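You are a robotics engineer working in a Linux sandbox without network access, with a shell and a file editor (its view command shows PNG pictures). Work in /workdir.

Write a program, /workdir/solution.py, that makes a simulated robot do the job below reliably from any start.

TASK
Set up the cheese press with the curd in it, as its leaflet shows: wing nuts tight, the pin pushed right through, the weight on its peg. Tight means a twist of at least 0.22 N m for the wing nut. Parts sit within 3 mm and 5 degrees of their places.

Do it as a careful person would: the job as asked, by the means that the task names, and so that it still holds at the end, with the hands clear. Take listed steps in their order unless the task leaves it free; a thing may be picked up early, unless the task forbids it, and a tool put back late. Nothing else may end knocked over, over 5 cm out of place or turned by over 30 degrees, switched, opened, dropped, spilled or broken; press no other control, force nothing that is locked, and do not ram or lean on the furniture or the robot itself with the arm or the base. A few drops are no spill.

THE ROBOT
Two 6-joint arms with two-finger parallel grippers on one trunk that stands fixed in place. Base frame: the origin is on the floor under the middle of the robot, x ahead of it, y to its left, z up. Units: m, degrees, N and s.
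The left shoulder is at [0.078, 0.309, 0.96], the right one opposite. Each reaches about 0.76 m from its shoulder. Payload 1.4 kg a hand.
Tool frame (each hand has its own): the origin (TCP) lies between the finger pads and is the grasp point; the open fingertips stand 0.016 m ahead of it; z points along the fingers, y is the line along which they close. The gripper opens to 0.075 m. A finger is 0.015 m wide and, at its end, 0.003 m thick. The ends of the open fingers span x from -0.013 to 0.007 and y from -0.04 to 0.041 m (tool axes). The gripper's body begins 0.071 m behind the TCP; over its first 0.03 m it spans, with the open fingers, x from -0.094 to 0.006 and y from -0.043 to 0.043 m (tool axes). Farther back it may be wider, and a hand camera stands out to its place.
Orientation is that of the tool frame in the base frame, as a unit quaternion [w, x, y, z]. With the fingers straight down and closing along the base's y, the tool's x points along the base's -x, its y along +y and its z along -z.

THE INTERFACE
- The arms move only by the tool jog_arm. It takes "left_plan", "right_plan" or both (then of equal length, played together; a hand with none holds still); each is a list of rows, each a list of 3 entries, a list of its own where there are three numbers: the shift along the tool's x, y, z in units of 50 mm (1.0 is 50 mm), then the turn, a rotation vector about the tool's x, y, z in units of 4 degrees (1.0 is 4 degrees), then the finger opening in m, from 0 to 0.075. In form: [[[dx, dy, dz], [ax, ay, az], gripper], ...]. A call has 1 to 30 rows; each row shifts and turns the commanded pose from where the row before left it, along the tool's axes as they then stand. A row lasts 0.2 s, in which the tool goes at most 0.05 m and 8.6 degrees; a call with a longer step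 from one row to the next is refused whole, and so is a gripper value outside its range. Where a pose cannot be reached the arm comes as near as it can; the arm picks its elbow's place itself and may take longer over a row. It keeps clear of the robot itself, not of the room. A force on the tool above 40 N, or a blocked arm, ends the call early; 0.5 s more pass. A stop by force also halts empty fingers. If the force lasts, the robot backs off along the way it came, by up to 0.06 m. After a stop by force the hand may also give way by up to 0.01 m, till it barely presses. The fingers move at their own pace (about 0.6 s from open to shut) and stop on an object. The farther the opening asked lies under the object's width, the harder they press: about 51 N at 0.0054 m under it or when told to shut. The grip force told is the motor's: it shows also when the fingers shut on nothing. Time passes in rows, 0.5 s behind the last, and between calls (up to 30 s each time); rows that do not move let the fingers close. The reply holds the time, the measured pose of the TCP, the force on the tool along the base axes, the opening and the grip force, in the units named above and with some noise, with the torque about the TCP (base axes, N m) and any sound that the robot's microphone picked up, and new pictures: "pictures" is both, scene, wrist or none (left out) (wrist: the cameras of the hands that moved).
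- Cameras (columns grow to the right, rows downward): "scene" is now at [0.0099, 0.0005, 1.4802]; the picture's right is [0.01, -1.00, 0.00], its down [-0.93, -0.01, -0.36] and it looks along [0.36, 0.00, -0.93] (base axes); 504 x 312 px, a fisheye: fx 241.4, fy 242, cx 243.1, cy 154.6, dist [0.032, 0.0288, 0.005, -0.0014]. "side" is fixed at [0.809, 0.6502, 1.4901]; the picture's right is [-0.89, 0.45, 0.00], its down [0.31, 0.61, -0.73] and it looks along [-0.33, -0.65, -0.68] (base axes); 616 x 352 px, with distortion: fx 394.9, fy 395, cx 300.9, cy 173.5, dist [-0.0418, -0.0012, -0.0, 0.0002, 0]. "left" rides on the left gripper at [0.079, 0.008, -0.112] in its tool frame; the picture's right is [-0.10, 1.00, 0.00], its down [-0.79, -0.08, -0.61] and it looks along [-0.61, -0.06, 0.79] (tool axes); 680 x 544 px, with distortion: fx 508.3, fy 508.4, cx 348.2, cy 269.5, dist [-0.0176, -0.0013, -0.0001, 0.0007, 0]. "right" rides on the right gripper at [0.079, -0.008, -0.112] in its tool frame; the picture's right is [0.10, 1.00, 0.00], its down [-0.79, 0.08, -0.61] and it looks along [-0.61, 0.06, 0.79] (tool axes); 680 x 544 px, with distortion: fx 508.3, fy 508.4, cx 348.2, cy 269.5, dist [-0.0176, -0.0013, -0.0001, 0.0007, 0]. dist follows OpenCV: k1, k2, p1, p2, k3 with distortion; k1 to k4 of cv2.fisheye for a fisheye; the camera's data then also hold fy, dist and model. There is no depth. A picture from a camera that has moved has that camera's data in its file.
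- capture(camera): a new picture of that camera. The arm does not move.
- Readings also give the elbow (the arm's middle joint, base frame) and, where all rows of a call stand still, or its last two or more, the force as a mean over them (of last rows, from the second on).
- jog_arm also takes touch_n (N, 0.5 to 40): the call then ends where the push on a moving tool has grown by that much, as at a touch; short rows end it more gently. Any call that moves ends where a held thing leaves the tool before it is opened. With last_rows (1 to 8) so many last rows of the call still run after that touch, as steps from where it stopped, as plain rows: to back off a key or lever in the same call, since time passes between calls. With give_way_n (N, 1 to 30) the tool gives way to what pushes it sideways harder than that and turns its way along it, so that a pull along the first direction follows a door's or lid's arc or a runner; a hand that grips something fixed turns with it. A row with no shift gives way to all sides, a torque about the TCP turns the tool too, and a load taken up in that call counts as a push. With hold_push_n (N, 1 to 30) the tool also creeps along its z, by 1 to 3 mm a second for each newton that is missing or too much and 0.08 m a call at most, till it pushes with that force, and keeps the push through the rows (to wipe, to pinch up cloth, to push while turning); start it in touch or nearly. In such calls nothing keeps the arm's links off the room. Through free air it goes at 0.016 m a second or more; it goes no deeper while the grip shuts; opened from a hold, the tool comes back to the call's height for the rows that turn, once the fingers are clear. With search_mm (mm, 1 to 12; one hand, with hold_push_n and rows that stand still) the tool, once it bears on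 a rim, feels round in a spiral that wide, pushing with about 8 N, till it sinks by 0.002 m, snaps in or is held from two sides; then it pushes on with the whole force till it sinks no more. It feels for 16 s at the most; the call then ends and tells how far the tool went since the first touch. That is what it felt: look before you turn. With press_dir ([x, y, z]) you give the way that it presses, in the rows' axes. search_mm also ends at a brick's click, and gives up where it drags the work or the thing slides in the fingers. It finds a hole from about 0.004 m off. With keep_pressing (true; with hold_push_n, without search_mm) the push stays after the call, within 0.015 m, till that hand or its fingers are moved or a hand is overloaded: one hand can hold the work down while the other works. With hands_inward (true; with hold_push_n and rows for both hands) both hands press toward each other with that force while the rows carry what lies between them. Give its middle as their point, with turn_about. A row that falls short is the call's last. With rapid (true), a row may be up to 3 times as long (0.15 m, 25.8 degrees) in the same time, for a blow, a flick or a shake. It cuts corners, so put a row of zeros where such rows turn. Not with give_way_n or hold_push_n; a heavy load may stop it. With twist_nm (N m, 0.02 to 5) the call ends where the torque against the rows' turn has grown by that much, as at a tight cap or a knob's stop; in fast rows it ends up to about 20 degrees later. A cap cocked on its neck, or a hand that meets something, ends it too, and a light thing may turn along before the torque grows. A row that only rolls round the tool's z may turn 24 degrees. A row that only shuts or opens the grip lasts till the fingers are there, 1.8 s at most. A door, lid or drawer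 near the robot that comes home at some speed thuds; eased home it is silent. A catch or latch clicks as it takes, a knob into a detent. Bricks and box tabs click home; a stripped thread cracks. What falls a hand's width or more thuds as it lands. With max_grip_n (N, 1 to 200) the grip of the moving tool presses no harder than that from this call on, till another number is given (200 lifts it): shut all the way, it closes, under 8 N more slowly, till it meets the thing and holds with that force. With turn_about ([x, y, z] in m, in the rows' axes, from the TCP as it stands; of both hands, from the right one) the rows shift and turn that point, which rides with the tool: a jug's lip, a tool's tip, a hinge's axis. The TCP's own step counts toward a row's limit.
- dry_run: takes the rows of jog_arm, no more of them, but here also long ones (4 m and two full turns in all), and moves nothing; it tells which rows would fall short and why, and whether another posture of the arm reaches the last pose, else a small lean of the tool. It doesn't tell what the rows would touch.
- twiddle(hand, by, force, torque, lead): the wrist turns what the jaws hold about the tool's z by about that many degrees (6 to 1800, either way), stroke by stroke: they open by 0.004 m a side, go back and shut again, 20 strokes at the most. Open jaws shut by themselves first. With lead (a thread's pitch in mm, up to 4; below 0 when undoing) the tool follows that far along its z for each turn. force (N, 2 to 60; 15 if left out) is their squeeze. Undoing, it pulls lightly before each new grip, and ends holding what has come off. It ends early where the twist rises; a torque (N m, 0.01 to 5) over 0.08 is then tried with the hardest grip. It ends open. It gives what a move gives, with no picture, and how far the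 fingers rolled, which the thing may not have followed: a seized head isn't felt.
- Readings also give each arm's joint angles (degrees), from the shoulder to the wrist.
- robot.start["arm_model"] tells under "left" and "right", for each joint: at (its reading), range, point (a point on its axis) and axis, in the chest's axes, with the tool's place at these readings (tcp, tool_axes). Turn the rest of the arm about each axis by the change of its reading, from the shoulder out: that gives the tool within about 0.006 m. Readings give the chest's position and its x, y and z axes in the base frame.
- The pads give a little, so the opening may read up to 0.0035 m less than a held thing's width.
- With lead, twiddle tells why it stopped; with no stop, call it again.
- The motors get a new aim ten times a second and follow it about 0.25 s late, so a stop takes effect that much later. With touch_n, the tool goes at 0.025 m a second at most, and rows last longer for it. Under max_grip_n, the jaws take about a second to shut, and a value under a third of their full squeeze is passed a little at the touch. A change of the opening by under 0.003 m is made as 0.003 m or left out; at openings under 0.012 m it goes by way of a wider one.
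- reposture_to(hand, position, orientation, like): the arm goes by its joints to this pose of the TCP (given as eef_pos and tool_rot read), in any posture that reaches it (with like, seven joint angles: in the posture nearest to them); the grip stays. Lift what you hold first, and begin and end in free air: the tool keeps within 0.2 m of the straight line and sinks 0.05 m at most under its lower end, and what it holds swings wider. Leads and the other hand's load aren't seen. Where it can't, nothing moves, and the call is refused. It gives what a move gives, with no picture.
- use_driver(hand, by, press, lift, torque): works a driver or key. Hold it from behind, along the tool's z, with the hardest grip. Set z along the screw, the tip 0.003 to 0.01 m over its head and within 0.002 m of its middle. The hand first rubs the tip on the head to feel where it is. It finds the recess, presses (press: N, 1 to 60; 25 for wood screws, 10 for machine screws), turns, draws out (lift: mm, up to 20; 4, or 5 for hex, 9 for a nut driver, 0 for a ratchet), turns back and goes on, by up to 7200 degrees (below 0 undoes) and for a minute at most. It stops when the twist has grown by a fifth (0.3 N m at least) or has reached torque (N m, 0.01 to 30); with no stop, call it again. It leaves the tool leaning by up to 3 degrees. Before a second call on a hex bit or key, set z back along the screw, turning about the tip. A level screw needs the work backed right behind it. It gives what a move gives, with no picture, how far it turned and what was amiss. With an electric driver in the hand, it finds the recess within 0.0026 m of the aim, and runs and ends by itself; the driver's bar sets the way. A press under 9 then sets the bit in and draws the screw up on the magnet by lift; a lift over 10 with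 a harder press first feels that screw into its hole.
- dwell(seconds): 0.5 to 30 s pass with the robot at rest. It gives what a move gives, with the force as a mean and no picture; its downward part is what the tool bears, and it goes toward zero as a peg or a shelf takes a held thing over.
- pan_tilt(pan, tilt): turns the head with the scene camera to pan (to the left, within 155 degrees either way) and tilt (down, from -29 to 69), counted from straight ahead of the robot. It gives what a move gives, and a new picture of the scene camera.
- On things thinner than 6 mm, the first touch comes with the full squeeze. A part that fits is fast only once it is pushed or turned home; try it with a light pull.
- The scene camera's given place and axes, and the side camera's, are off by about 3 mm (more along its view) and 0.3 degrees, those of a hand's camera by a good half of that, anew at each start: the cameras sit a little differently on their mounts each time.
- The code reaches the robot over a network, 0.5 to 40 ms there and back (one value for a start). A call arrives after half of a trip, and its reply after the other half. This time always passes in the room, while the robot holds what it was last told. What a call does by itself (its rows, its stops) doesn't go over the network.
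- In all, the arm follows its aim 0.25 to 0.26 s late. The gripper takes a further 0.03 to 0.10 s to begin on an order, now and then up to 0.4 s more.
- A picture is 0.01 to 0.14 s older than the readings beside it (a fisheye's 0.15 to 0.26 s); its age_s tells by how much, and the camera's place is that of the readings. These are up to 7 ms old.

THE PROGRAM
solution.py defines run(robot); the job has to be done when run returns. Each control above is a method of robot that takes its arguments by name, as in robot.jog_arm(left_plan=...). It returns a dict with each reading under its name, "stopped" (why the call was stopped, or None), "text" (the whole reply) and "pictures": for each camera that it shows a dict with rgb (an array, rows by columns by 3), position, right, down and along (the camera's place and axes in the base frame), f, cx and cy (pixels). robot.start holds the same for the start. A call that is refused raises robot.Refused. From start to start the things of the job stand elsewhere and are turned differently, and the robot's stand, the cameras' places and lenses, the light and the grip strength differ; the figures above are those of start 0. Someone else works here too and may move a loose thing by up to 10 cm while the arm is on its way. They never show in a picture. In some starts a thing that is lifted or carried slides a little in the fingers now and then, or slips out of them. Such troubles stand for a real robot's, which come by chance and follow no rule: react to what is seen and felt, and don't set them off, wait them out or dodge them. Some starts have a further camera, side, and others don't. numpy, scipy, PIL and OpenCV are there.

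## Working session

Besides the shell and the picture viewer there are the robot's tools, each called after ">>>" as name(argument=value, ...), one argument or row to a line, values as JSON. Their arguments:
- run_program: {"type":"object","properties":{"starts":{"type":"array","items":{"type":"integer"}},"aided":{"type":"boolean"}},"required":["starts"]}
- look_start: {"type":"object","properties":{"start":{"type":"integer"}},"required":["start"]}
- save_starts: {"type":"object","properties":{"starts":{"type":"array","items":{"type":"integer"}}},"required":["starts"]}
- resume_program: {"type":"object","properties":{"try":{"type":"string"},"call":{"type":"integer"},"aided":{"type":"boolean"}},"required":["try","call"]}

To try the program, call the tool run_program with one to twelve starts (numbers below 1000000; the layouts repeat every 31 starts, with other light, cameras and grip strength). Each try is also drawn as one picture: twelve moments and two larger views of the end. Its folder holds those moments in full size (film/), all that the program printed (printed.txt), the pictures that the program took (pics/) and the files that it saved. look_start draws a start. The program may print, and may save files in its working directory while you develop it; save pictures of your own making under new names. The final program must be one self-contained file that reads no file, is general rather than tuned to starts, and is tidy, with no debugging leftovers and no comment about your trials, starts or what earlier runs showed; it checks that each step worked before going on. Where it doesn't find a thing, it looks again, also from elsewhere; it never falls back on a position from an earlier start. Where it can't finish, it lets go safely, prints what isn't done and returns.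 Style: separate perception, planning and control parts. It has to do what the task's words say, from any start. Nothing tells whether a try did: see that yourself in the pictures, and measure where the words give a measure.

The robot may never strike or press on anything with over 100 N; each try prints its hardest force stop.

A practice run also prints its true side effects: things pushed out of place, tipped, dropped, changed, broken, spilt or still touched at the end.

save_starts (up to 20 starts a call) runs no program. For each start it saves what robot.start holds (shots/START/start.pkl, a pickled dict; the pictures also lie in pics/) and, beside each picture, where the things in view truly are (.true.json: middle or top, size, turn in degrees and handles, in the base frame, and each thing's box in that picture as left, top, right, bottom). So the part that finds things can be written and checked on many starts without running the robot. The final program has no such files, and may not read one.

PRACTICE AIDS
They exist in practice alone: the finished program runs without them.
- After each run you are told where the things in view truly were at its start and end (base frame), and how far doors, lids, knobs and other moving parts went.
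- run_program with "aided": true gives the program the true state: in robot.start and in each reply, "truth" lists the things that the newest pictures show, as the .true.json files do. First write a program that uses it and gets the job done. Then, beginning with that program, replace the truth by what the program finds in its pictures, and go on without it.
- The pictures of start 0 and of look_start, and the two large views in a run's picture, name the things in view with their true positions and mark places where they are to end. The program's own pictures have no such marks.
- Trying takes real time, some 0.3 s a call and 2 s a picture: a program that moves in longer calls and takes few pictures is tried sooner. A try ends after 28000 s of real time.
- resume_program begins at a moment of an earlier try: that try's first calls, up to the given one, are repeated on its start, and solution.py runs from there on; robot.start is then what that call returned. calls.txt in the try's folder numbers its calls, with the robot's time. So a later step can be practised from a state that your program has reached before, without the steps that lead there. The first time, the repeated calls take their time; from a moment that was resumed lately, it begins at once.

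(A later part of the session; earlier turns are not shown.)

```bash
cd /workdir && cat src/24_search.py; cat dev/x_survey.py dev/fake.py dev/viz.py tmp/sv.py tmp/q7.py
```

```text
def climb(score, spread, rng, rounds=7, count=80):
    """The best step near nought, by drawing steps from a cloud that follows the better ones."""
    mean, cloud = np.zeros(len(spread)), np.diag(np.square(spread))
    for _ in range(rounds):
        steps = mean + rng.normal(size=(count, len(mean))) @ np.linalg.cholesky(cloud).T
        steps[0] = mean
        best = steps[np.argsort(-score(steps, mean))[:count // 8]]
        cloud, mean = 0.35 * cloud + 0.65 * (best - mean).T @ (best - mean) / len(best), best.mean(axis=0)
    return mean


def at_most(rows, count):
    """Every so many of the rows, and for how many each stands."""
    picked = np.linspace(0, len(rows) - 1, min(count, len(rows))).astype(int)
    return rows[picked], len(rows) / max(len(picked), 1)


def likeness(stuff):
    """How much each label speaks for a stuff."""
    akin = {"pale": {"brass": 0.2, "wood": -0.5}, "brass": {"pale": 0, "dark": 0, "red": -0.3},
            "red": {"dark": -0.2}, "grey": {"dark": -0.2}, "green": {"dark": 0}}.get(stuff, {})
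    return np.float32([1 if other == stuff else akin.get(other, -0.8) for other in TINTS] + [0, 0])


class Sheet:
    """What is not yet explained in a view: its pixels' stuffs and the run of its edges."""

    def __init__(self, view, wood, floor=None):
        self.view, self.labels = view, view.labels(wood)
        if floor is not None:
            inside = np.zeros(self.labels.shape, np.uint8)
            inside.ravel()[view.lens.index(carry(inverse(view.pose()), floor))] = 1
            inside[[0, -1]] = inside[:, [0, -1]] = 0
            self.labels[cv2.morphologyEx(inside, cv2.MORPH_CLOSE, np.ones((25, 25), np.uint8)) == 0] = UNKNOWN
        slopes = view.slopes.astype(np.float32)
        runs = slopes[..., 1:] / (slopes[..., :1] + 0.03 ** 2) * (self.labels != UNKNOWN)[..., None]
        self.runs = (127 * cv2.GaussianBlur(runs, (0, 0), 1.3)).astype(np.int8)

    def explain(self, thing):
        """Blots a thing out; what may lie on a flat one is kept."""
        covered = self.view.covered([(thing.shape, thing.pose(self.view.postures))], 2)
        if thing.kind in FLAT:
            shares = np.bincount(self.labels[covered], minlength=UNKNOWN + 1)
            covered &= ((shares > 0.12 * shares[:UNKNOWN].sum()) | (likeness(thing.shape.stuff) >= 0))[self.labels]
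        self.runs[covered], self.labels[covered] = 0, UNKNOWN

    def colour_score(self, shape, poses, count=100):
        """Pixels for and against the shape's stuff under it, for poses in the camera's axes; and their sum."""
        eye = inverse(poses[0])[:3, 3]
        shown = np.sum((eye - shape.tinted[:, 0]) * shape.tinted[:, 1], axis=1) > 0
        if shape.shiny:
            shown &= spin(self.view.pose() @ poses[0], shape.tinted[:, 1])[:, 2] > 0.2
        skin, share = at_most(shape.tinted[shown], count)
        points = carry(poses, skin[:, 0])
        areas = np.maximum(-np.sum(points * spin(poses, skin[:, 1]), axis=-1), 0) / np.maximum(points[..., 2], 0.05) ** 3
        areas *= share * (1.5 * shape.step * self.view.lens.focal[0]) ** 2
        labels = self.labels.ravel()[self.view.lens.index(points)]
        return np.sum(areas * likeness(shape.stuff)[labels], axis=1), np.sum(areas[0] * (labels[0] != UNKNOWN))

    def scores(self, shape, poses, count=120):
        """The same with its edges as well; its stuff just outside of its rim speaks against it."""
        line, lens = Outline(shape, np.eye(4), inverse(poses[0])[:3, 3]), self.view.lens
        rows, share = at_most(np.c_[line.points, line.tangents, line.out, line.trust], count)
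        along = np.subtract(*lens.project(carry(poses[0], np.array([rows[:, :3] + rows[:, 3:6] * shape.step,
                                                                    rows[:, :3]])))) @ [1, 1j]
        weights = 6 * share * rows[:, 9] * np.abs(along)
        across = -np.exp(2j * np.angle(along))
        index = lens.index(carry(poses, rows[:, :3]))
        runs, known = self.runs.reshape(-1, 2)[index], self.labels.ravel()[index] != UNKNOWN
        fits = ((runs[..., 0] * across.real + runs[..., 1] * across.imag) / 127 - 0.1) * known
        colour, area = self.colour_score(shape, poses)
        outside = (rows[:, :3] + 0.005 * rows[:, 6:9])[norm(rows[:, 6:9]) > 0]
        eye = np.broadcast_to(inverse(poses[0])[:3, 3], outside.shape)
        outside = outside[~shape.crossed(eye, 2 * (outside - eye), 0.003)]
        spilt = self.labels.ravel()[lens.index(carry(poses, outside))] == STUFFS.index(shape.stuff)
        colour = colour - 0.7 * area * spilt.sum(axis=1) / (len(outside) + 1)
        for point, stuff in shape.marks:
            spots = self.labels.ravel()[lens.index(carry(poses, point + grid(*[both(1.5 * MM)] * 2, [0])))]
            colour += area / len(shape.marks) * np.mean((spots == STUFFS.index(stuff)) - 0.3 * (spots < UNKNOWN), 1)
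        return colour + fits @ weights, area + 0.5 * weights @ known[0]


FREE, LEVEL = spread_of(4, 8), spread_of([5, 5, 0.05], [0.02, 0.02, 5])


class Search:
    """Finds things on the table by their colours and edges in a set of views."""

    CELL = 0.006
    LEVELS = np.array([0.005, 0.014, 0.023, 0.031, 0.041, 0.054, 0.075])

    def __init__(self, scene, sheets, cells):
        self.scene, self.sheets = scene, sheets
        self.low, self.cells = cells.min(axis=0) - 0.16, cells
        self.size = tuple(np.round((cells.max(axis=0) + 0.16 - self.low) / self.CELL).astype(int) + 1)
        self.ground = scene.ground(cells)
        voxels = np.dstack([np.repeat(cells[:, None], len(self.LEVELS), 1), self.ground[:, None] + self.LEVELS])
        self.pixels = [s.view.lens.index(carry(inverse(s.view.pose()), voxels)) for s in sheets]

    def slots(self, places):
        return tuple(np.moveaxis(np.round((places - self.low) / self.CELL).astype(int), -1, 0))

    def evidence(self, stuff):
        """For each cell and level, how well the views agree that this stuff is there."""
        labels = np.array([sheet.labels.ravel()[pixels] for sheet, pixels in zip(self.sheets, self.pixels)])
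        volume = np.zeros(self.size + (len(self.LEVELS),), np.float32)
        volume[self.slots(self.cells)] = likeness(stuff)[labels].sum(axis=0) / (np.sum(labels != UNKNOWN, axis=0) + 1)
        return volume

    def guesses(self, kind):
        """Resting poses that fill the evidence and leave little of it round them; some for each rest."""
        shape, poses = SHAPES[kind], []
        volume = self.evidence(shape.stuff)
        strength = cv2.blur(volume.max(axis=2), (2, 2))[self.slots(self.cells)]
        seeds = np.argsort(-strength)[:2500]
        seeds = seeds[strength[seeds] >= min(0.3 * strength.max(), strength.max())]
        for number, down in enumerate(RESTS[kind]):
            rest, found = resting(kind, down), []
            patterns = [(np.maximum(volume, -0.2), *self.pattern(shape, rest))]
            if kind == "base":
                studs = np.c_[STUDS * MM, np.full(4, 0.031)]
                patterns.append((cv2.dilate(self.evidence("red"), np.ones((2, 2))), studs, np.full(4, 0.25)))
            upright = kind in ROUND and not down[0]
            for yaw in [0] if upright else spaced(0, 2 * np.pi, min(0.5, 0.008 / shape.reach + 0.02)):
                scores = sum(self.gather(filled, seeds, spin(turn(Z * yaw), probes)) @ weights
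                             for filled, probes, weights in patterns)
                found += [(scores[i], seeds[i], yaw) for i in np.argsort(-scores)[:60 if upright else 8]]
            kept = []
            for _, cell, yaw in sorted(found, reverse=True)[:400]:
                pose = shift([*self.cells[cell], self.ground[cell]]) @ turn(Z * yaw) @ rest
                near = [other for other in kept if norm(carry(other, shape.middle) - carry(pose, shape.middle)) < 0.025]
                if len(kept) < (3 if number else 6) and len(near) < 2 and all(unlike(kind, pose, o) for o in near):
                    kept.append(pose)
            poses += kept
        return poses

    def pattern(self, shape, rest):
        """Places inside a resting shape and round it, and how much the evidence at each counts."""
        span = spaced(*both(shape.reach + 0.008), max(0.004, shape.reach / 12))
        probes = grid(span, span, self.LEVELS)
        local = carry(inverse(rest), probes)
        gaps = np.min([s.distance(local) for s in shape.solids if s.stuff == shape.stuff], axis=0)
        if shape.shiny:
            gaps[shape.distance(carry(inverse(rest), probes + 0.014 * Z)) < 0] = 1
        inner, outer = (at_most(probes[pick], 60)[0]
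                        for pick in (gaps < MM, (shape.distance(local) > 0.005) & (gaps < 0.012)))
        return np.vstack([inner, outer]), np.repeat([1 / len(inner), -0.6 / len(outer)], [len(inner), len(outer)])

    def gather(self, volume, seeds, probes):
        offsets = np.round(probes[:, :2] / self.CELL).astype(int)
        rows, columns = (at[:, None] + by for at, by in zip(self.slots(self.cells[seeds]), offsets.T))
        levels = np.searchsorted(self.LEVELS, probes[:, 2] - MM)
        return volume[rows.clip(0, self.size[0] - 1), columns.clip(0, self.size[1] - 1), levels]

    def best_sheets(self, shape, pose, count):
        areas = [s.colour_score(shape, (inverse(s.view.pose()) @ pose)[None], 30)[1] for s in self.sheets]
        return [self.sheets[i] for i in np.argsort(areas)[::-1][:count] if areas[i] > 0]

    def score(self, shape, poses, sheets):
        """How well each pose fits, and what a perfect fit of the first would give."""
        scores, full = np.zeros(len(poses)), 1
        for sheet in sheets:
            part, most = sheet.scores(shape, inverse(sheet.view.pose()) @ poses)
            scores, full = scores + part, full + most
        return scores, full

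    def polish(self, kind, pose, rounds):
        shape = SHAPES[kind]
        sheets, middle = self.best_sheets(shape, pose, 5), carry(pose, shape.middle)
        swing, flat = min(16, 0.65 / shape.reach), 0.001 if kind in FLAT else 1
        stretch = pose[:3, :3] * (1 + 9 * np.ptp(shape.bounds, axis=0)) @ pose[:3, :3].T

        def moved(steps):
            turns = steps[..., 3:] - (kind in ROUND) * (steps[..., 3:] @ pose[:3, 2])[..., None] * pose[:3, 2]
            return shift(steps[..., :3] @ stretch) @ turn(turns, middle) @ pose

        spread = spread_of([3, 3, 3 * flat], [swing * flat, swing * flat, swing])
        return moved(climb(lambda steps, _: self.score(shape, moved(steps), sheets)[0], spread, self.scene.rng, rounds))

    def likelihood(self, kind, pose):
        """Parts mostly stand upright, and none floats."""
        corners = carry(pose, SHAPES[kind].corners)
        gap = np.min(corners[:, 2] - self.scene.ground(corners[:, :2]))
        upright = -spin(pose @ symmetries(kind), RESTS[kind][0])[:, 2].min()
        posture = np.interp(upright, [-0.8, -0.4, 0.4, 0.8], [0.7, 0.88, 0.88, 1])
        return posture * np.interp(abs(gap), [0.004, 0.015], [1, 0.6])

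    def laid_flat(self, kind, pose):
        """The same place, but in the nearest rest on what is under it."""
        shape = SHAPES[kind]
        downs = np.vstack([spin(pose @ symmetries(kind), unit(down)) for down in RESTS[kind]])
        middle = carry(pose, shape.middle)
        level = turn(align(downs[np.argmin(downs[:, 2])], -Z), middle) @ pose
        corners = carry(level, shape.corners)
        return shift(Z * (self.scene.ground(middle[None, :2])[0] - corners[:, 2].min())) @ level

    def rough_fit(self, kind, pose):
        (score,), full = self.score(SHAPES[kind], pose[None], self.sheets)
        return score / (full + 500) * self.likelihood(kind, pose)

    def fitted(self, kind, pose, spread):
        """A thing fitted to the edges near a pose, and how well it fits, from nought to about one."""
        thing = Thing(kind, pose, spread)
        views = [sheet.view for sheet in self.best_sheets(thing.shape, pose, 6)]
        adjust(views, [thing], [thing.error], reaches=(6, 3))
        edges = support(matches_of(views, [thing], self.scene.things, 3)) * self.likelihood(kind, thing.pose())
        return thing, 0.7 * edges + 0.3 * self.rough_fit(kind, thing.pose())

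    def best_of(self, kind, poses):
        found = [(None, 0)]
        for pose in poses:
            if kind not in FLAT:
                found.append(self.fitted(kind, pose, FREE))
            thing, fit = self.fitted(kind, pose if kind in FLAT else self.laid_flat(kind, pose), LEVEL)
            found.append((thing, fit + 0.02))
        return max(found, key=lambda entry: entry[1])

    def find(self, kind):
        """The best fitting thing of a kind, and how well it fits."""
        guesses = sorted(self.guesses(kind), key=lambda pose: -self.rough_fit(kind, pose))[:10]
        poses = sorted((self.polish(kind, pose, 3) for pose in guesses), key=lambda pose: -self.rough_fit(kind, pose))
        best = self.best_of(kind, [self.polish(kind, pose, 5) for pose in poses[:4]])
        if best[0]:
            axes = {"nut": [X, -X], "base": [Z], "bridge": [Z], "lever": [X, Y, Z]}.get(kind, [X])
            axes = [] if kind in EITHER_END + ("board", "holder") else axes
            middle = SHAPES[kind].solids[0].corners.mean(axis=0)
            others = [best[0].pose() @ turn(axis * (90 if kind == "nut" else 180) * DEG, middle) for axis in axes]
            best = max(best, self.best_of(kind, others), key=lambda entry: entry[1])
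        return best


def unlike(kind, first, second):
    """Whether two poses of a part are more than a small step apart."""
    shape = SHAPES[kind]
    axes = [2] if kind in ROUND or kind == "pin" else [0, 2]
    cosines = np.sum(first[:3, axes] * second[:3, axes], axis=0)
    if kind in EITHER_END + ("board", "holder", "nut"):
        cosines[0] = abs(cosines[0])
    return norm(carry(first, shape.middle) - carry(second, shape.middle)) > 0.016 or cosines.min() < np.cos(35 * DEG)


def calibrate(limb, sheets, boards, rng):
    """Sets an arm's joint offsets so that the boards lie on the green of its pictures."""
    def score(steps, _):
        total = -200 * np.sum(np.square(steps / limb.offsets.spread), axis=1)
        for sheet in sheets:
            tools = shift(-steps @ limb.drift.T) @ limb.chain.tool(sheet.view.postures[limb.hand].joints() + steps)
            for board in boards:
                total += sheet.colour_score(board.shape, inverse(tools @ limb.camera.local()) @ board.pose(), 400)[0]
        return total

    limb.offsets.value = limb.offsets.value + climb(score, limb.offsets.spread, rng, 11, 120)


class Table:
    """The table top's edges, and the two leaflets that lean at its back, from the head's picture."""

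    WIDTH = 1.2

    def __init__(self, sheet, rng):
        self.sheet, self.rng = sheet, rng
        self.blue = np.log(sheet.view.rgb[..., 2].astype(np.float32) + 8).ravel()
        self.blue[np.isin(sheet.labels, [STUFFS.index("green"), UNKNOWN]).ravel()] = np.nan
        xs = spaced(0.15, 0.45, 0.004)[::-1]
        labels = sheet.labels.ravel()[self.index(grid(xs, spaced(-0.35, 0.35, 0.01), [TABLE_TOP]))]
        floor = np.isin(labels, [STUFFS.index("red"), STUFFS.index("dark")]).reshape(len(xs), -1).mean(axis=1)
        self.near = xs[np.argmax(np.cumsum(0.35 - floor))] + 0.01
        sides = grid(spaced(self.near + 0.04, 0.8, 0.01), [0], [TABLE_TOP])
        lefts = spaced(0.35, 0.8, 0.003)[:, None, None]
        steps = self.step(sides + Y * lefts, Y) + self.step(sides + Y * (lefts - self.WIDTH), -Y)
        self.left = lefts[np.argmax(steps), 0, 0]
        self.right = self.left - self.WIDTH
        self.leaflets = [self.leaflet(side) for side in (1, -1)]

    def index(self, points):
        return self.sheet.view.lens.index(carry(inverse(self.sheet.view.pose()), points))

    def step(self, points, way):
        """How much paler it is beyond the points than before them, as paper and walls are against wood."""
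        rises = [self.blue[self.index(points + way * gap)] - self.blue[self.index(points - way * gap)]
                 for gap in (0.004, 0.008, 0.016)]
        return np.nan_to_num(np.clip(rises, -0.3, 0.8)).sum(axis=(0, -1))

    def leaflet(self, side):
        """The pose of the middle of a leaflet's foot."""
        foot = grid([0], spaced(*both(0.22), 0.012), [0])

        def poses(places):
            return pose_of(rotation(Z * places[..., 2:]), places * [1, 1, 0] + Z * TABLE_TOP)

        def fit(places):
            return self.step(carry(poses(places), foot), X)

        middle = (self.left + self.right) / 2
        places = grid(spaced(0.58, 0.9, 0.008), middle + side * spaced(0.12, 0.42, 0.03), spaced(*both(0.3), 0.05))
        best = places[np.argmax(fit(places))]
        return poses(best + climb(lambda steps, _: fit(best + steps), [0.004, 0.02, 0.03], self.rng))


import pickle, time
PARK = np.array([-22, 4, 98, 75, 90, 0]) * DEG
class Blind:
    things = []
    def room_distance(self, P):
        return np.minimum(np.minimum(P[..., 2] - 0.90, P[..., 1] + 0.53), 0.62 + 0.25 * (P[..., 2] - 0.74) - P[..., 0])
def run(robot):
    rig = Rig(robot); log = []; sc = Scene({h: a.limb for h, a in rig.arms.items()})
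    def state(): return {h: (a.posture.read.copy(), a.heading.copy(), a.gap) for h, a in rig.arms.items()}
    def go(h, q, room):
        a = rig.arms[h]; r = Space(room, h, rig.postures()).route(a.joints(), q, hand_probes(WIDE_OPEN))
        if r is None: print('no route', h); return False
        ok = rig.travel(a, r)
        if not ok: print(h, np.round(q / DEG), rig.reading['text'][:200])
        return ok
    for h in HANDS: go(h, PARK, Blind())
    rig.note(robot.pan_tilt(pan=0, tilt=62)); robot.dwell(seconds=0.5)
    pic = robot.capture(camera='scene')['pictures']['scene']; log.append(('scene', pic, state()))
    try: sc.learn_table(View(pic, Frame(read_camera(pic), spread_of(4, 0.35)), rig.postures()))
    except Trouble: print('no boards')
    class Room:
        things = []
        def room_distance(self, P): return np.minimum(sc.room_distance(P), P[..., 2] - 0.90)
    cells = sc.cells(0.03); cells = np.c_[cells, np.full(len(cells), 0.76)]
    mid = np.mean([b.middle()[1] for b in sc.things]) if len(sc.things) == 2 else -0.08
    for h, side in (("left", 1), ("right", -1)):
        a = rig.arms[h]; own = cells[((cells[:, 1] - mid) * side > -0.12) & (cells[:, 0] < 0.77)]
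        for q in survey_postures(Space(Room(), h, rig.postures()), rig.lenses[h], own, a.joints(), 8, sc.rng):
            if go(h, q, Room()): log.append((h, robot.capture(camera=h)['pictures'][h], state()))
        go(h, PARK, Room())
    pickle.dump((robot.start, log, []), open('survey.pkl', 'wb'))
    print('t', rig.reading['t'], 'cpu', round(time.process_time()))
"""kinematic stand-in for the robot: catches bugs before a real run"""
import pickle,sys,numpy as np
sys.path.insert(0,'/workdir/dev'); import lib as L
from scipy.spatial.transform import Rotation
class Fake:
    class Refused(Exception): pass
    def __init__(s,n):
        s.start=pickle.load(open(f'/workdir/shots/{n}/start.pkl','rb')); s.r={k:v for k,v in s.start.items() if k!='pictures'}; s.r['text']=''; s.r['stopped']=None
        s.c={h:L.Chain(s.start,h) for h in L.HANDS}; s.T={h:L.read_tool(s.start,h) for h in L.HANDS}; s.q={h:s.c[h].solve(s.T[h]) for h in L.HANDS}
    def jog_arm(s,left_plan=None,right_plan=None,**k):
        for h,rows in(('left',left_plan),('right',right_plan)):
            if not rows: continue
            assert len(rows)<=30
            for d,w,g in rows:
                assert np.linalg.norm(d)<=1.0 and np.linalg.norm(w)*4<=(8.6 if np.hypot(w[0],w[1])>1e-9 else 24) and 0<=g<=0.075
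                s.T[h]=s.T[h]@L.pose_of(L.rotation(np.array(w)*4*L.DEG),np.array(d)*0.05); c=s.c[h].solve(s.T[h]); assert np.isfinite(c).all()
                p=np.array([0.45,1.4,1.2,1.1,0.8,0.95])*L.DEG; s.q[h]=np.clip(s.q[h],c-p,c+p); s.r['t']+=0.2
            T=s.c[h].tool(s.q[h]); x,y,z,w=Rotation.from_matrix(T[:3,:3]).as_quat()
            s.r.update({h+'_eef_pos':T[:3,3],h+'_tool_rot':[w,x,y,z],h+'_joint angles':np.insert(s.q[h]/L.DEG,2,0),h+'_finger_gap':g})
        s.r['t']+=0.5
        return dict(s.r)
    def capture(s,camera): return dict(pictures=s.start['pictures'])
    def pan_tilt(s,**k): return dict(s.r)
    dwell=pan_tilt
from lib import *
import pickle
np.set_printoptions(suppress=True,precision=2,linewidth=170)
def overlay(view,seen,things=(),centre=None,half=None,size=400,flip=True,label='',dots=True,hand=False):
    """crop around 3D centre (half in m) or whole picture"""
    img=view.rgb[...,::-1]
    if centre is None:
        s=size/img.shape[1]; uv=np.array([img.shape[1]/2,img.shape[0]/2]); H=int(img.shape[0]*s)
    else:
        uv=view.project(np.array([centre]))[0]; r=half*view.lens.focal[0]/norm(view.pose()[:3,3]-centre); s=size/(2*r); H=size
    f=-1 if flip and not view.lens.fisheye else 1
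    A=np.array([[f*s,0,size/2-f*s*uv[0]],[0,f*s,H/2-f*s*uv[1]]])
    im=cv2.warpAffine(np.ascontiguousarray(img),A,(size,H),flags=cv2.INTER_CUBIC)
    def dot(px,c):
        for p in px@A[:,:2].T+A[:,2]: cv2.circle(im,(int(p[0]*16),int(p[1]*16)),16,c,-1,cv2.LINE_AA,4)
    if dots:
      for t in seen:
        P,px,n,_=view.edges_of(t,things)
        if not len(P): continue
        o,c=view.edges_near(px,n,3); good=np.max(c*(np.abs(o)<1),axis=1)>0.2
        dot(px[good],(255,60,0)); dot(px[~good],(255,0,255))
    if hand:
        for p in view.postures.values():
            for sh,T in p.bodies():
                P=Outline(sh,T,view.pose()[:3,3]).points; dot(view.project(P).clip(-1e3,2e3),(0,255,255))
    cv2.putText(im,label,(3,15),0,0.5,(0,255,255),1)
    return im
def sheet(ims,n,path='/workdir/tmp/a.png'):
    h=max(i.shape[0] for i in ims); w=max(i.shape[1] for i in ims)
    ims=[cv2.copyMakeBorder(i,0,h-i.shape[0],0,w-i.shape[1],0) for i in ims]
    while len(ims)%n: ims.append(ims[0]*0)
    cv2.imwrite(path,np.vstack([np.hstack(ims[i:i+n]) for i in range(0,len(ims),n)]))
KIND={'cheese press base':'base','whey dish':'dish','cheese mould':'mould','cheese curd':'curd','round follower':'follower','press pillar':'pillar','press bridge':'bridge','press plunger':'plunger','press lever':'lever','pivot pin':'pin','iron weight':'weight','wing nut':'nut','lever board':'board','curd board':'board'}
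import sys, pickle; sys.path[:0]=['/workdir/dev','/workdir/tmp']
from viz import *
import json
STARTS=[0,1,2,3,5,7,11,16,19,21,27,30]
def truth(s):
    out={}
    for c in ['scene','side','left','right']:
        try: t=json.load(open(f'/workdir/shots/{s%31}/pics/000_{c}.true.json'))['things']
        except: continue
        for x in t: out.setdefault((x['name'],tuple(x['centre'])),x)
    return [x for x in out.values() if x['name'] in KIND]
def loose_spread(k): return LEVEL if k in FLAT else FREE
def load(s):
    start,log,moves=pickle.load(open(f'/workdir/runs/{"010" if s in STARTS else "013"}_start{s}/survey.pkl','rb'))
    limbs={h:Limb(start,h) for h in HANDS}; views=[]
    for cam,pic,st in log:
        post={h:Posture(limbs[h],*st[h]) for h in HANDS}
        views.append(View(pic,limbs[cam].camera if cam in HANDS else Frame(read_camera(pic),spread_of(4,0.35)),post))
    return start,limbs,views
NEW=[4,6,8,9,12,14,15,18,20,26,28,29]
def check(s,things):
    T=truth(s); out=[]
    for k in COUNTS:
        ts=[t for t in things if t.kind==k]; ref=[x for x in T if KIND[x['name']]==k]
        if len(ts)<COUNTS[k]: out.append(f'{k} MISSING')
        for t in ts:
            f=getattr(t,'fit',[0])[0]
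            if not ref:
                continue
            x=min(ref,key=lambda x:norm(x['centre']-t.middle())); d=norm(x['centre']-t.middle())/MM; R=t.pose()[:3,:3]
            tilt=angle_between(R[:,2],Z)/DEG
            if k in EITHER_END: tilt=min(tilt,180-tilt)
            a=0 if k=='pin' else abs(tilt-x['tilt']); b=0
            if k in('base','bridge','lever','nut') and x['tilt']<20:
                b=abs((np.arctan2(R[1,0],R[0,0])/DEG-x['yaw']+180)%360-180)
                if k=='nut': b=min(b,180-b)
            if k=='pin': b=abs((np.arctan2(R[1,2],R[0,2])/DEG-x['yaw']-90+180)%360-180); b=min(b,180-b)
            if d>9 or a>6 or b>6: out.append(f'{k} f{f:.2f} **{d:.0f}mm tilt {tilt:.0f}/{x["tilt"]} yaw {b:.0f}')
            elif f<0.5: out.append(f'{k} f{f:.2f}')
    return ', '.join(out)
def save(s,sc,views):
    pickle.dump(({h:[e.value for e in l.errors()] for h,l in sc.limbs.items()},[v.postures[v.camera.parent].error.value for v in views[1:]],[(t.kind,t.pose()) for t in sc.things]),open(f'/workdir/tmp/fnd{s}.pkl','wb'))
def found(s):
    start,limbs,views=load(s); L,E,T=pickle.load(open(f'/workdir/tmp/fnd{s}.pkl','rb'))
    for h in HANDS:
        for e,x in zip(limbs[h].errors(),L[h]): e.value=x
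    for v,e in zip(views[1:],E): v.postures[v.camera.parent].error.value=e
    sc=Scene(limbs); sc.table=Table(sc.sheets(views[:1],True)[0],sc.rng); sc.things=[Thing(k,P,loose_spread(k)) for k,P in T]
    if s in STARTS: sc.table.leaflets[1]=shift([0.8,-.3,.74])
    return start,sc,views
"""offline planning of a whole job from found poses"""
from sv import *
import time
PARK=np.array([-22,4,98,75,90,0])*DEG
def plan(s):
    start,sc,views=found(s); del views
    post={h:Posture(l,PARK,np.zeros(6),WIDE_OPEN) for h,l in sc.limbs.items()}
    base=sc.all('base')[0]; d=Drag(sc,base); t0=time.process_time(); out=[]
    for i in range(4):
        P=d.plan([t for t in sc.loose() if t.pose()[2,3]<0.775 or t.kind!='pillar'])
        if not P: break
        out.append('drag %.1f rod%d %s'%(d.costs(base.pose()),P[0][0]>0,np.round(P[0][1][:2]/MM))); base.assume(P[0][2],LEVEL)
    B=base.pose(); print(s,'near %.2f'%sc.table.near,out,'cost %.1f'%d.costs(B),np.round(B[:2,3],2),round(np.arctan2(B[1,0],B[0,0])/DEG),norm(rod_tops(B)[:,None,:2]-d.feet).min(1),'%.0fs'%(time.process_time()-t0)); out=[]
    if len(sys.argv)>1 and sys.argv[1]=='-d': return
    for seat in seats():
        t0=time.process_time(); ts=[t for t in sc.loose() if t.kind==seat.kind]; host=sc.all(seat.host)[0]; t=ts[0]; g=goal_of(seat,host.pose()); txt=seat.kind
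        for k in range(3):
            try: tk,st=Mover(sc,post,t).plan(g)
            except Trouble: txt+=' FAIL'; break
            txt+=' %s%d:%.0f'%(tk.hand[0],PINCHES[t.kind].index(tk.pinch),tk.cost)
            if not st: break
            t.assume(st.poses[0],FREE); txt+='>'
        t.assume(seat.pose,FREE,host); dt=time.process_time()-t0; out.append(txt+(' (%.0fs)'%dt if dt>2.5 else ''))
    print('    ',', '.join(out),flush=True)
for s in sys.argv[1:]:
    if s!='-d': plan(int(s))
```

```bash
cd /workdir && ls; ls start0/pics tmp | head -100; export OMP_NUM_THREADS=1 OPENBLAS_NUM_THREADS=1; ./build.sh; cat build.sh; cd tmp; (timeout 500 python q7.py 2 5 7 12 14 15 21 27 30 > q7a.txt 2>&1 &) ; sleep 1
```

```text
build.sh
dev
pics
runs
shots
solution.py
src
start0
tmp
start0/pics:
000_left.json
000_left.png
000_right.json
000_right.png
000_scene.json
000_scene.png
000_side.json
000_side.png

tmp:
a.png
all.sh
b.png
ba.pkl
ba.py
c2.py
cal0.pkl
cal1.pkl
cal11.pkl
cal16.pkl
cal19.pkl
cal2.pkl
cal21.pkl
cal27.pkl
cal3.pkl
cal30.pkl
cal5.pkl
cal7.pkl
col.pkl
crop.py
ctl.pkl
ctl1.py
ctl2.py
d2.py
dims.py
dims0.py
dq.py
f
fit.py
fnd0.pkl
fnd1.pkl
fnd11.pkl
fnd12.pkl
fnd14.pkl
fnd15.pkl
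fnd16.pkl
fnd18.pkl
fnd19.pkl
fnd2.pkl
fnd20.pkl
fnd21.pkl
fnd26.pkl
fnd27.pkl
fnd28.pkl
fnd29.pkl
fnd3.pkl
fnd30.pkl
fnd4.pkl
fnd5.pkl
fnd6.pkl
fnd7.pkl
fnd8.pkl
fnd9.pkl
fv0.pkl
fv1.pkl
fv11.pkl
fv16.pkl
fv19.pkl
fv2.pkl
fv21.pkl
fv27.pkl
fv3.pkl
fv30.pkl
fv5.pkl
fv7.pkl
grip.py
k.py
left.png
m.py
m0.png
m1.png
m2.png
o1
o2
o3
p1.py
p10.py
p11.py
p12.py
p13.py
p14.py
p15.py
p16.py
p17.py
p18.py
p19.py
p2.py
p3.py
p4.py
#!/bin/bash
# usage: build.sh [extra files...]  -> solution.py (src + extras); lib.py is src only
cd /workdir; cat src/*.py > dev/lib.py; cat src/*.py "$@" > solution.py
```

View /workdir/start0/pics/000_side.png

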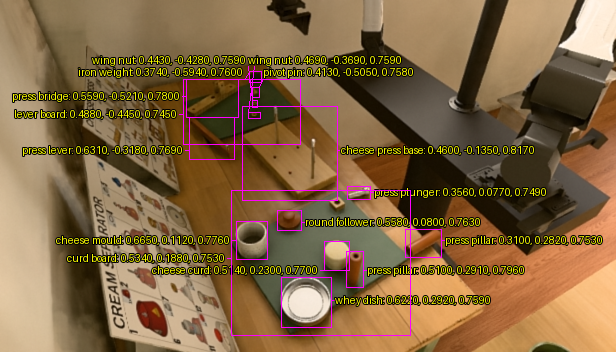

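```bash
cd /workdir && sleep 100; cat tmp/q7a.txt; df -h /workdir | tail -1; du -sh runs; ls runs/013_start4 runs/013_start4/pics | head -50; head -12 runs/013_start4/calls.txt | cut -c1-200
```

```text
/workdir/dev/lib.py:1517: RuntimeWarning: invalid value encountered in sqrt
  costs += np.where(pinch.holds[:, 2, 2] < -0.95, 8 * (1 + pinch.holds[:, 2, 2]) ** 0.5, np.inf)
2 near 0.25 ['drag 16.4 rod1 [-110.   49.]'] cost 0.0 [0.37 0.07] 11 [0.31 0.42] 0s
     dish l0:2, mould l0:1, curd l0:3, follower l0:2, pillar l0:0, pillar l0:1, bridge r1:4, nut r1:5, nut l3:8> l1:5, plunger l0:1, lever r8:8> r1:3, pin r1:9, weight r0:3
5 near 0.30 ['drag 25.2 rod0 [-160.    0.]'] cost 0.0 [ 0.41 -0.05] -90 [0.42 0.41] 0s
     dish FAIL, mould l0:1, curd l0:4, follower l0:3, pillar l0:1, pillar l0:1, bridge r6:3, nut r1:10, nut r1:5, plunger l0:1, lever r0:10, pin r1:12, weight r0:0
7 near 0.29 ['drag 25.6 rod1 [-137.  -61.]'] cost 0.0 [ 0.41 -0.19] 10 [0.25 0.42] 0s
     dish l0:6, mould l0:2, curd l0:5, follower l0:2> r0:2, pillar r0:1, pillar l0:5, bridge r1:3, nut r1:4, nut FAIL (3s), plunger l0:4, lever r8:10> r6:10> r1:2, pin r1:5, weight r0:1
12 near 0.29 ['drag 43.3 rod0 [-141. -156.]', 'drag 1.5 rod1 [ -5. -50.]'] cost 0.2 [ 0.41 -0.14] 11 [0.26 0.43] 4s
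     dish l0:3, mould l0:2, curd l0:4, follower l0:5, pillar l0:1, pillar l0:4, bridge r3:2> r5:9, nut r1:4, nut r1:5, plunger l0:4, lever r0:6, pin FAIL, weight r0:1
14 near 0.30 ['drag 14.1 rod1 [-65.  47.]'] cost 1.3 [0.41 0.09] 1 [0.31 0.45] 3s
     dish l0:5, mould l0:1, curd l0:4, follower l0:2, pillar l1:6, pillar l0:1, bridge r1:3> l3:2, nut r1:6, nut r1:4> l1:6, plunger l0:0, lever r9:9> r1:0> r6:13> (4s), pin FAIL, weight r0:0> l0:1
15 near 0.25 ['drag 17.4 rod0 [-110.   49.]'] cost 0.0 [0.37 0.06] -133 [0.42 0.39] 0s
     dish l0:2, mould l0:1, curd l0:4, follower l0:2, pillar l0:1, pillar l0:1, bridge r3:3, nut l3:8> l1:5, nut FAIL (4s), plunger l0:1, lever r1:6, pin r1:5> r1:5, weight r0:0
21 near 0.25 ['drag 14.2 rod1 [-89.  65.]'] cost 0.0 [0.38 0.08] 12 [0.32 0.42] 0s
     dish l0:2, mould l0:1, curd l0:3, follower l0:2, pillar l0:0, pillar l1:8, bridge r3:3, nut r1:5, nut r0:13, plunger l0:0, lever FAIL (5s), pin r1:9, weight r0:1
27 near 0.25 ['drag 39.1 rod1 [-166.  -35.]'] cost 0.7 [ 0.36 -0.2 ] -162 [0.44 0.26] 0s
     dish l0:6, mould l0:2, curd l0:5, follower l0:9, pillar r0:2, pillar r0:3, bridge r1:2, nut r1:5, nut r1:4, plunger l0:4, lever r9:12> r1:1, pin r1:5, weight r0:0> l0:2
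30 near 0.30 ['drag 2.4 rod1 [-46.  20.]'] cost 0.0 [ 0.39 -0.02] 106 [0.4  0.42] 0s
     dish l0:6, mould l0:2, curd l0:4, follower l0:3, pillar l0:2, pillar l0:3, bridge r6:2, nut r1:5, nut r1:9, plunger l0:1, lever r9:8> r1:4, pin r1:4> r1:4> r1:4> (5s), weight r0:1
/dev/vda        252G  3.3G   78G   4% /
1.4G	runs
runs/013_start4:
calls.txt
film
film.png
pics
printed.txt
solution.py
survey.pkl

runs/013_start4/pics:
000_left.json
000_left.png
000_right.json
000_right.png
000_scene.json
000_scene.png
000_side.json
000_side.png
003_scene.json
003_scene.png
005_scene.json
005_scene.png
007_left.json
007_left.png
010_left.json
010_left.png
012_left.json
012_left.png
015_left.json
015_left.png
017_left.json
017_left.png
020_left.json
020_left.png
022_left.json
022_left.png
024_left.json
024_left.png
028_right.json
028_right.png
031_right.json
031_right.png
033_right.json
033_right.png
035_right.json
035_right.png
038_right.json
038_right.png
040_right.json
040_right.png
1 1.6 s jog_arm
2 3.9 s jog_arm
3 5.0 s pan_tilt
4 6.0 s dwell
5 6.1 s capture
6 9.1 s jog_arm
7 9.1 s capture
8 11.5 s jog_arm
9 11.5 s capture
10 13.9 s jog_arm
11 13.9 s capture
12 19.6 s jog_arm
```

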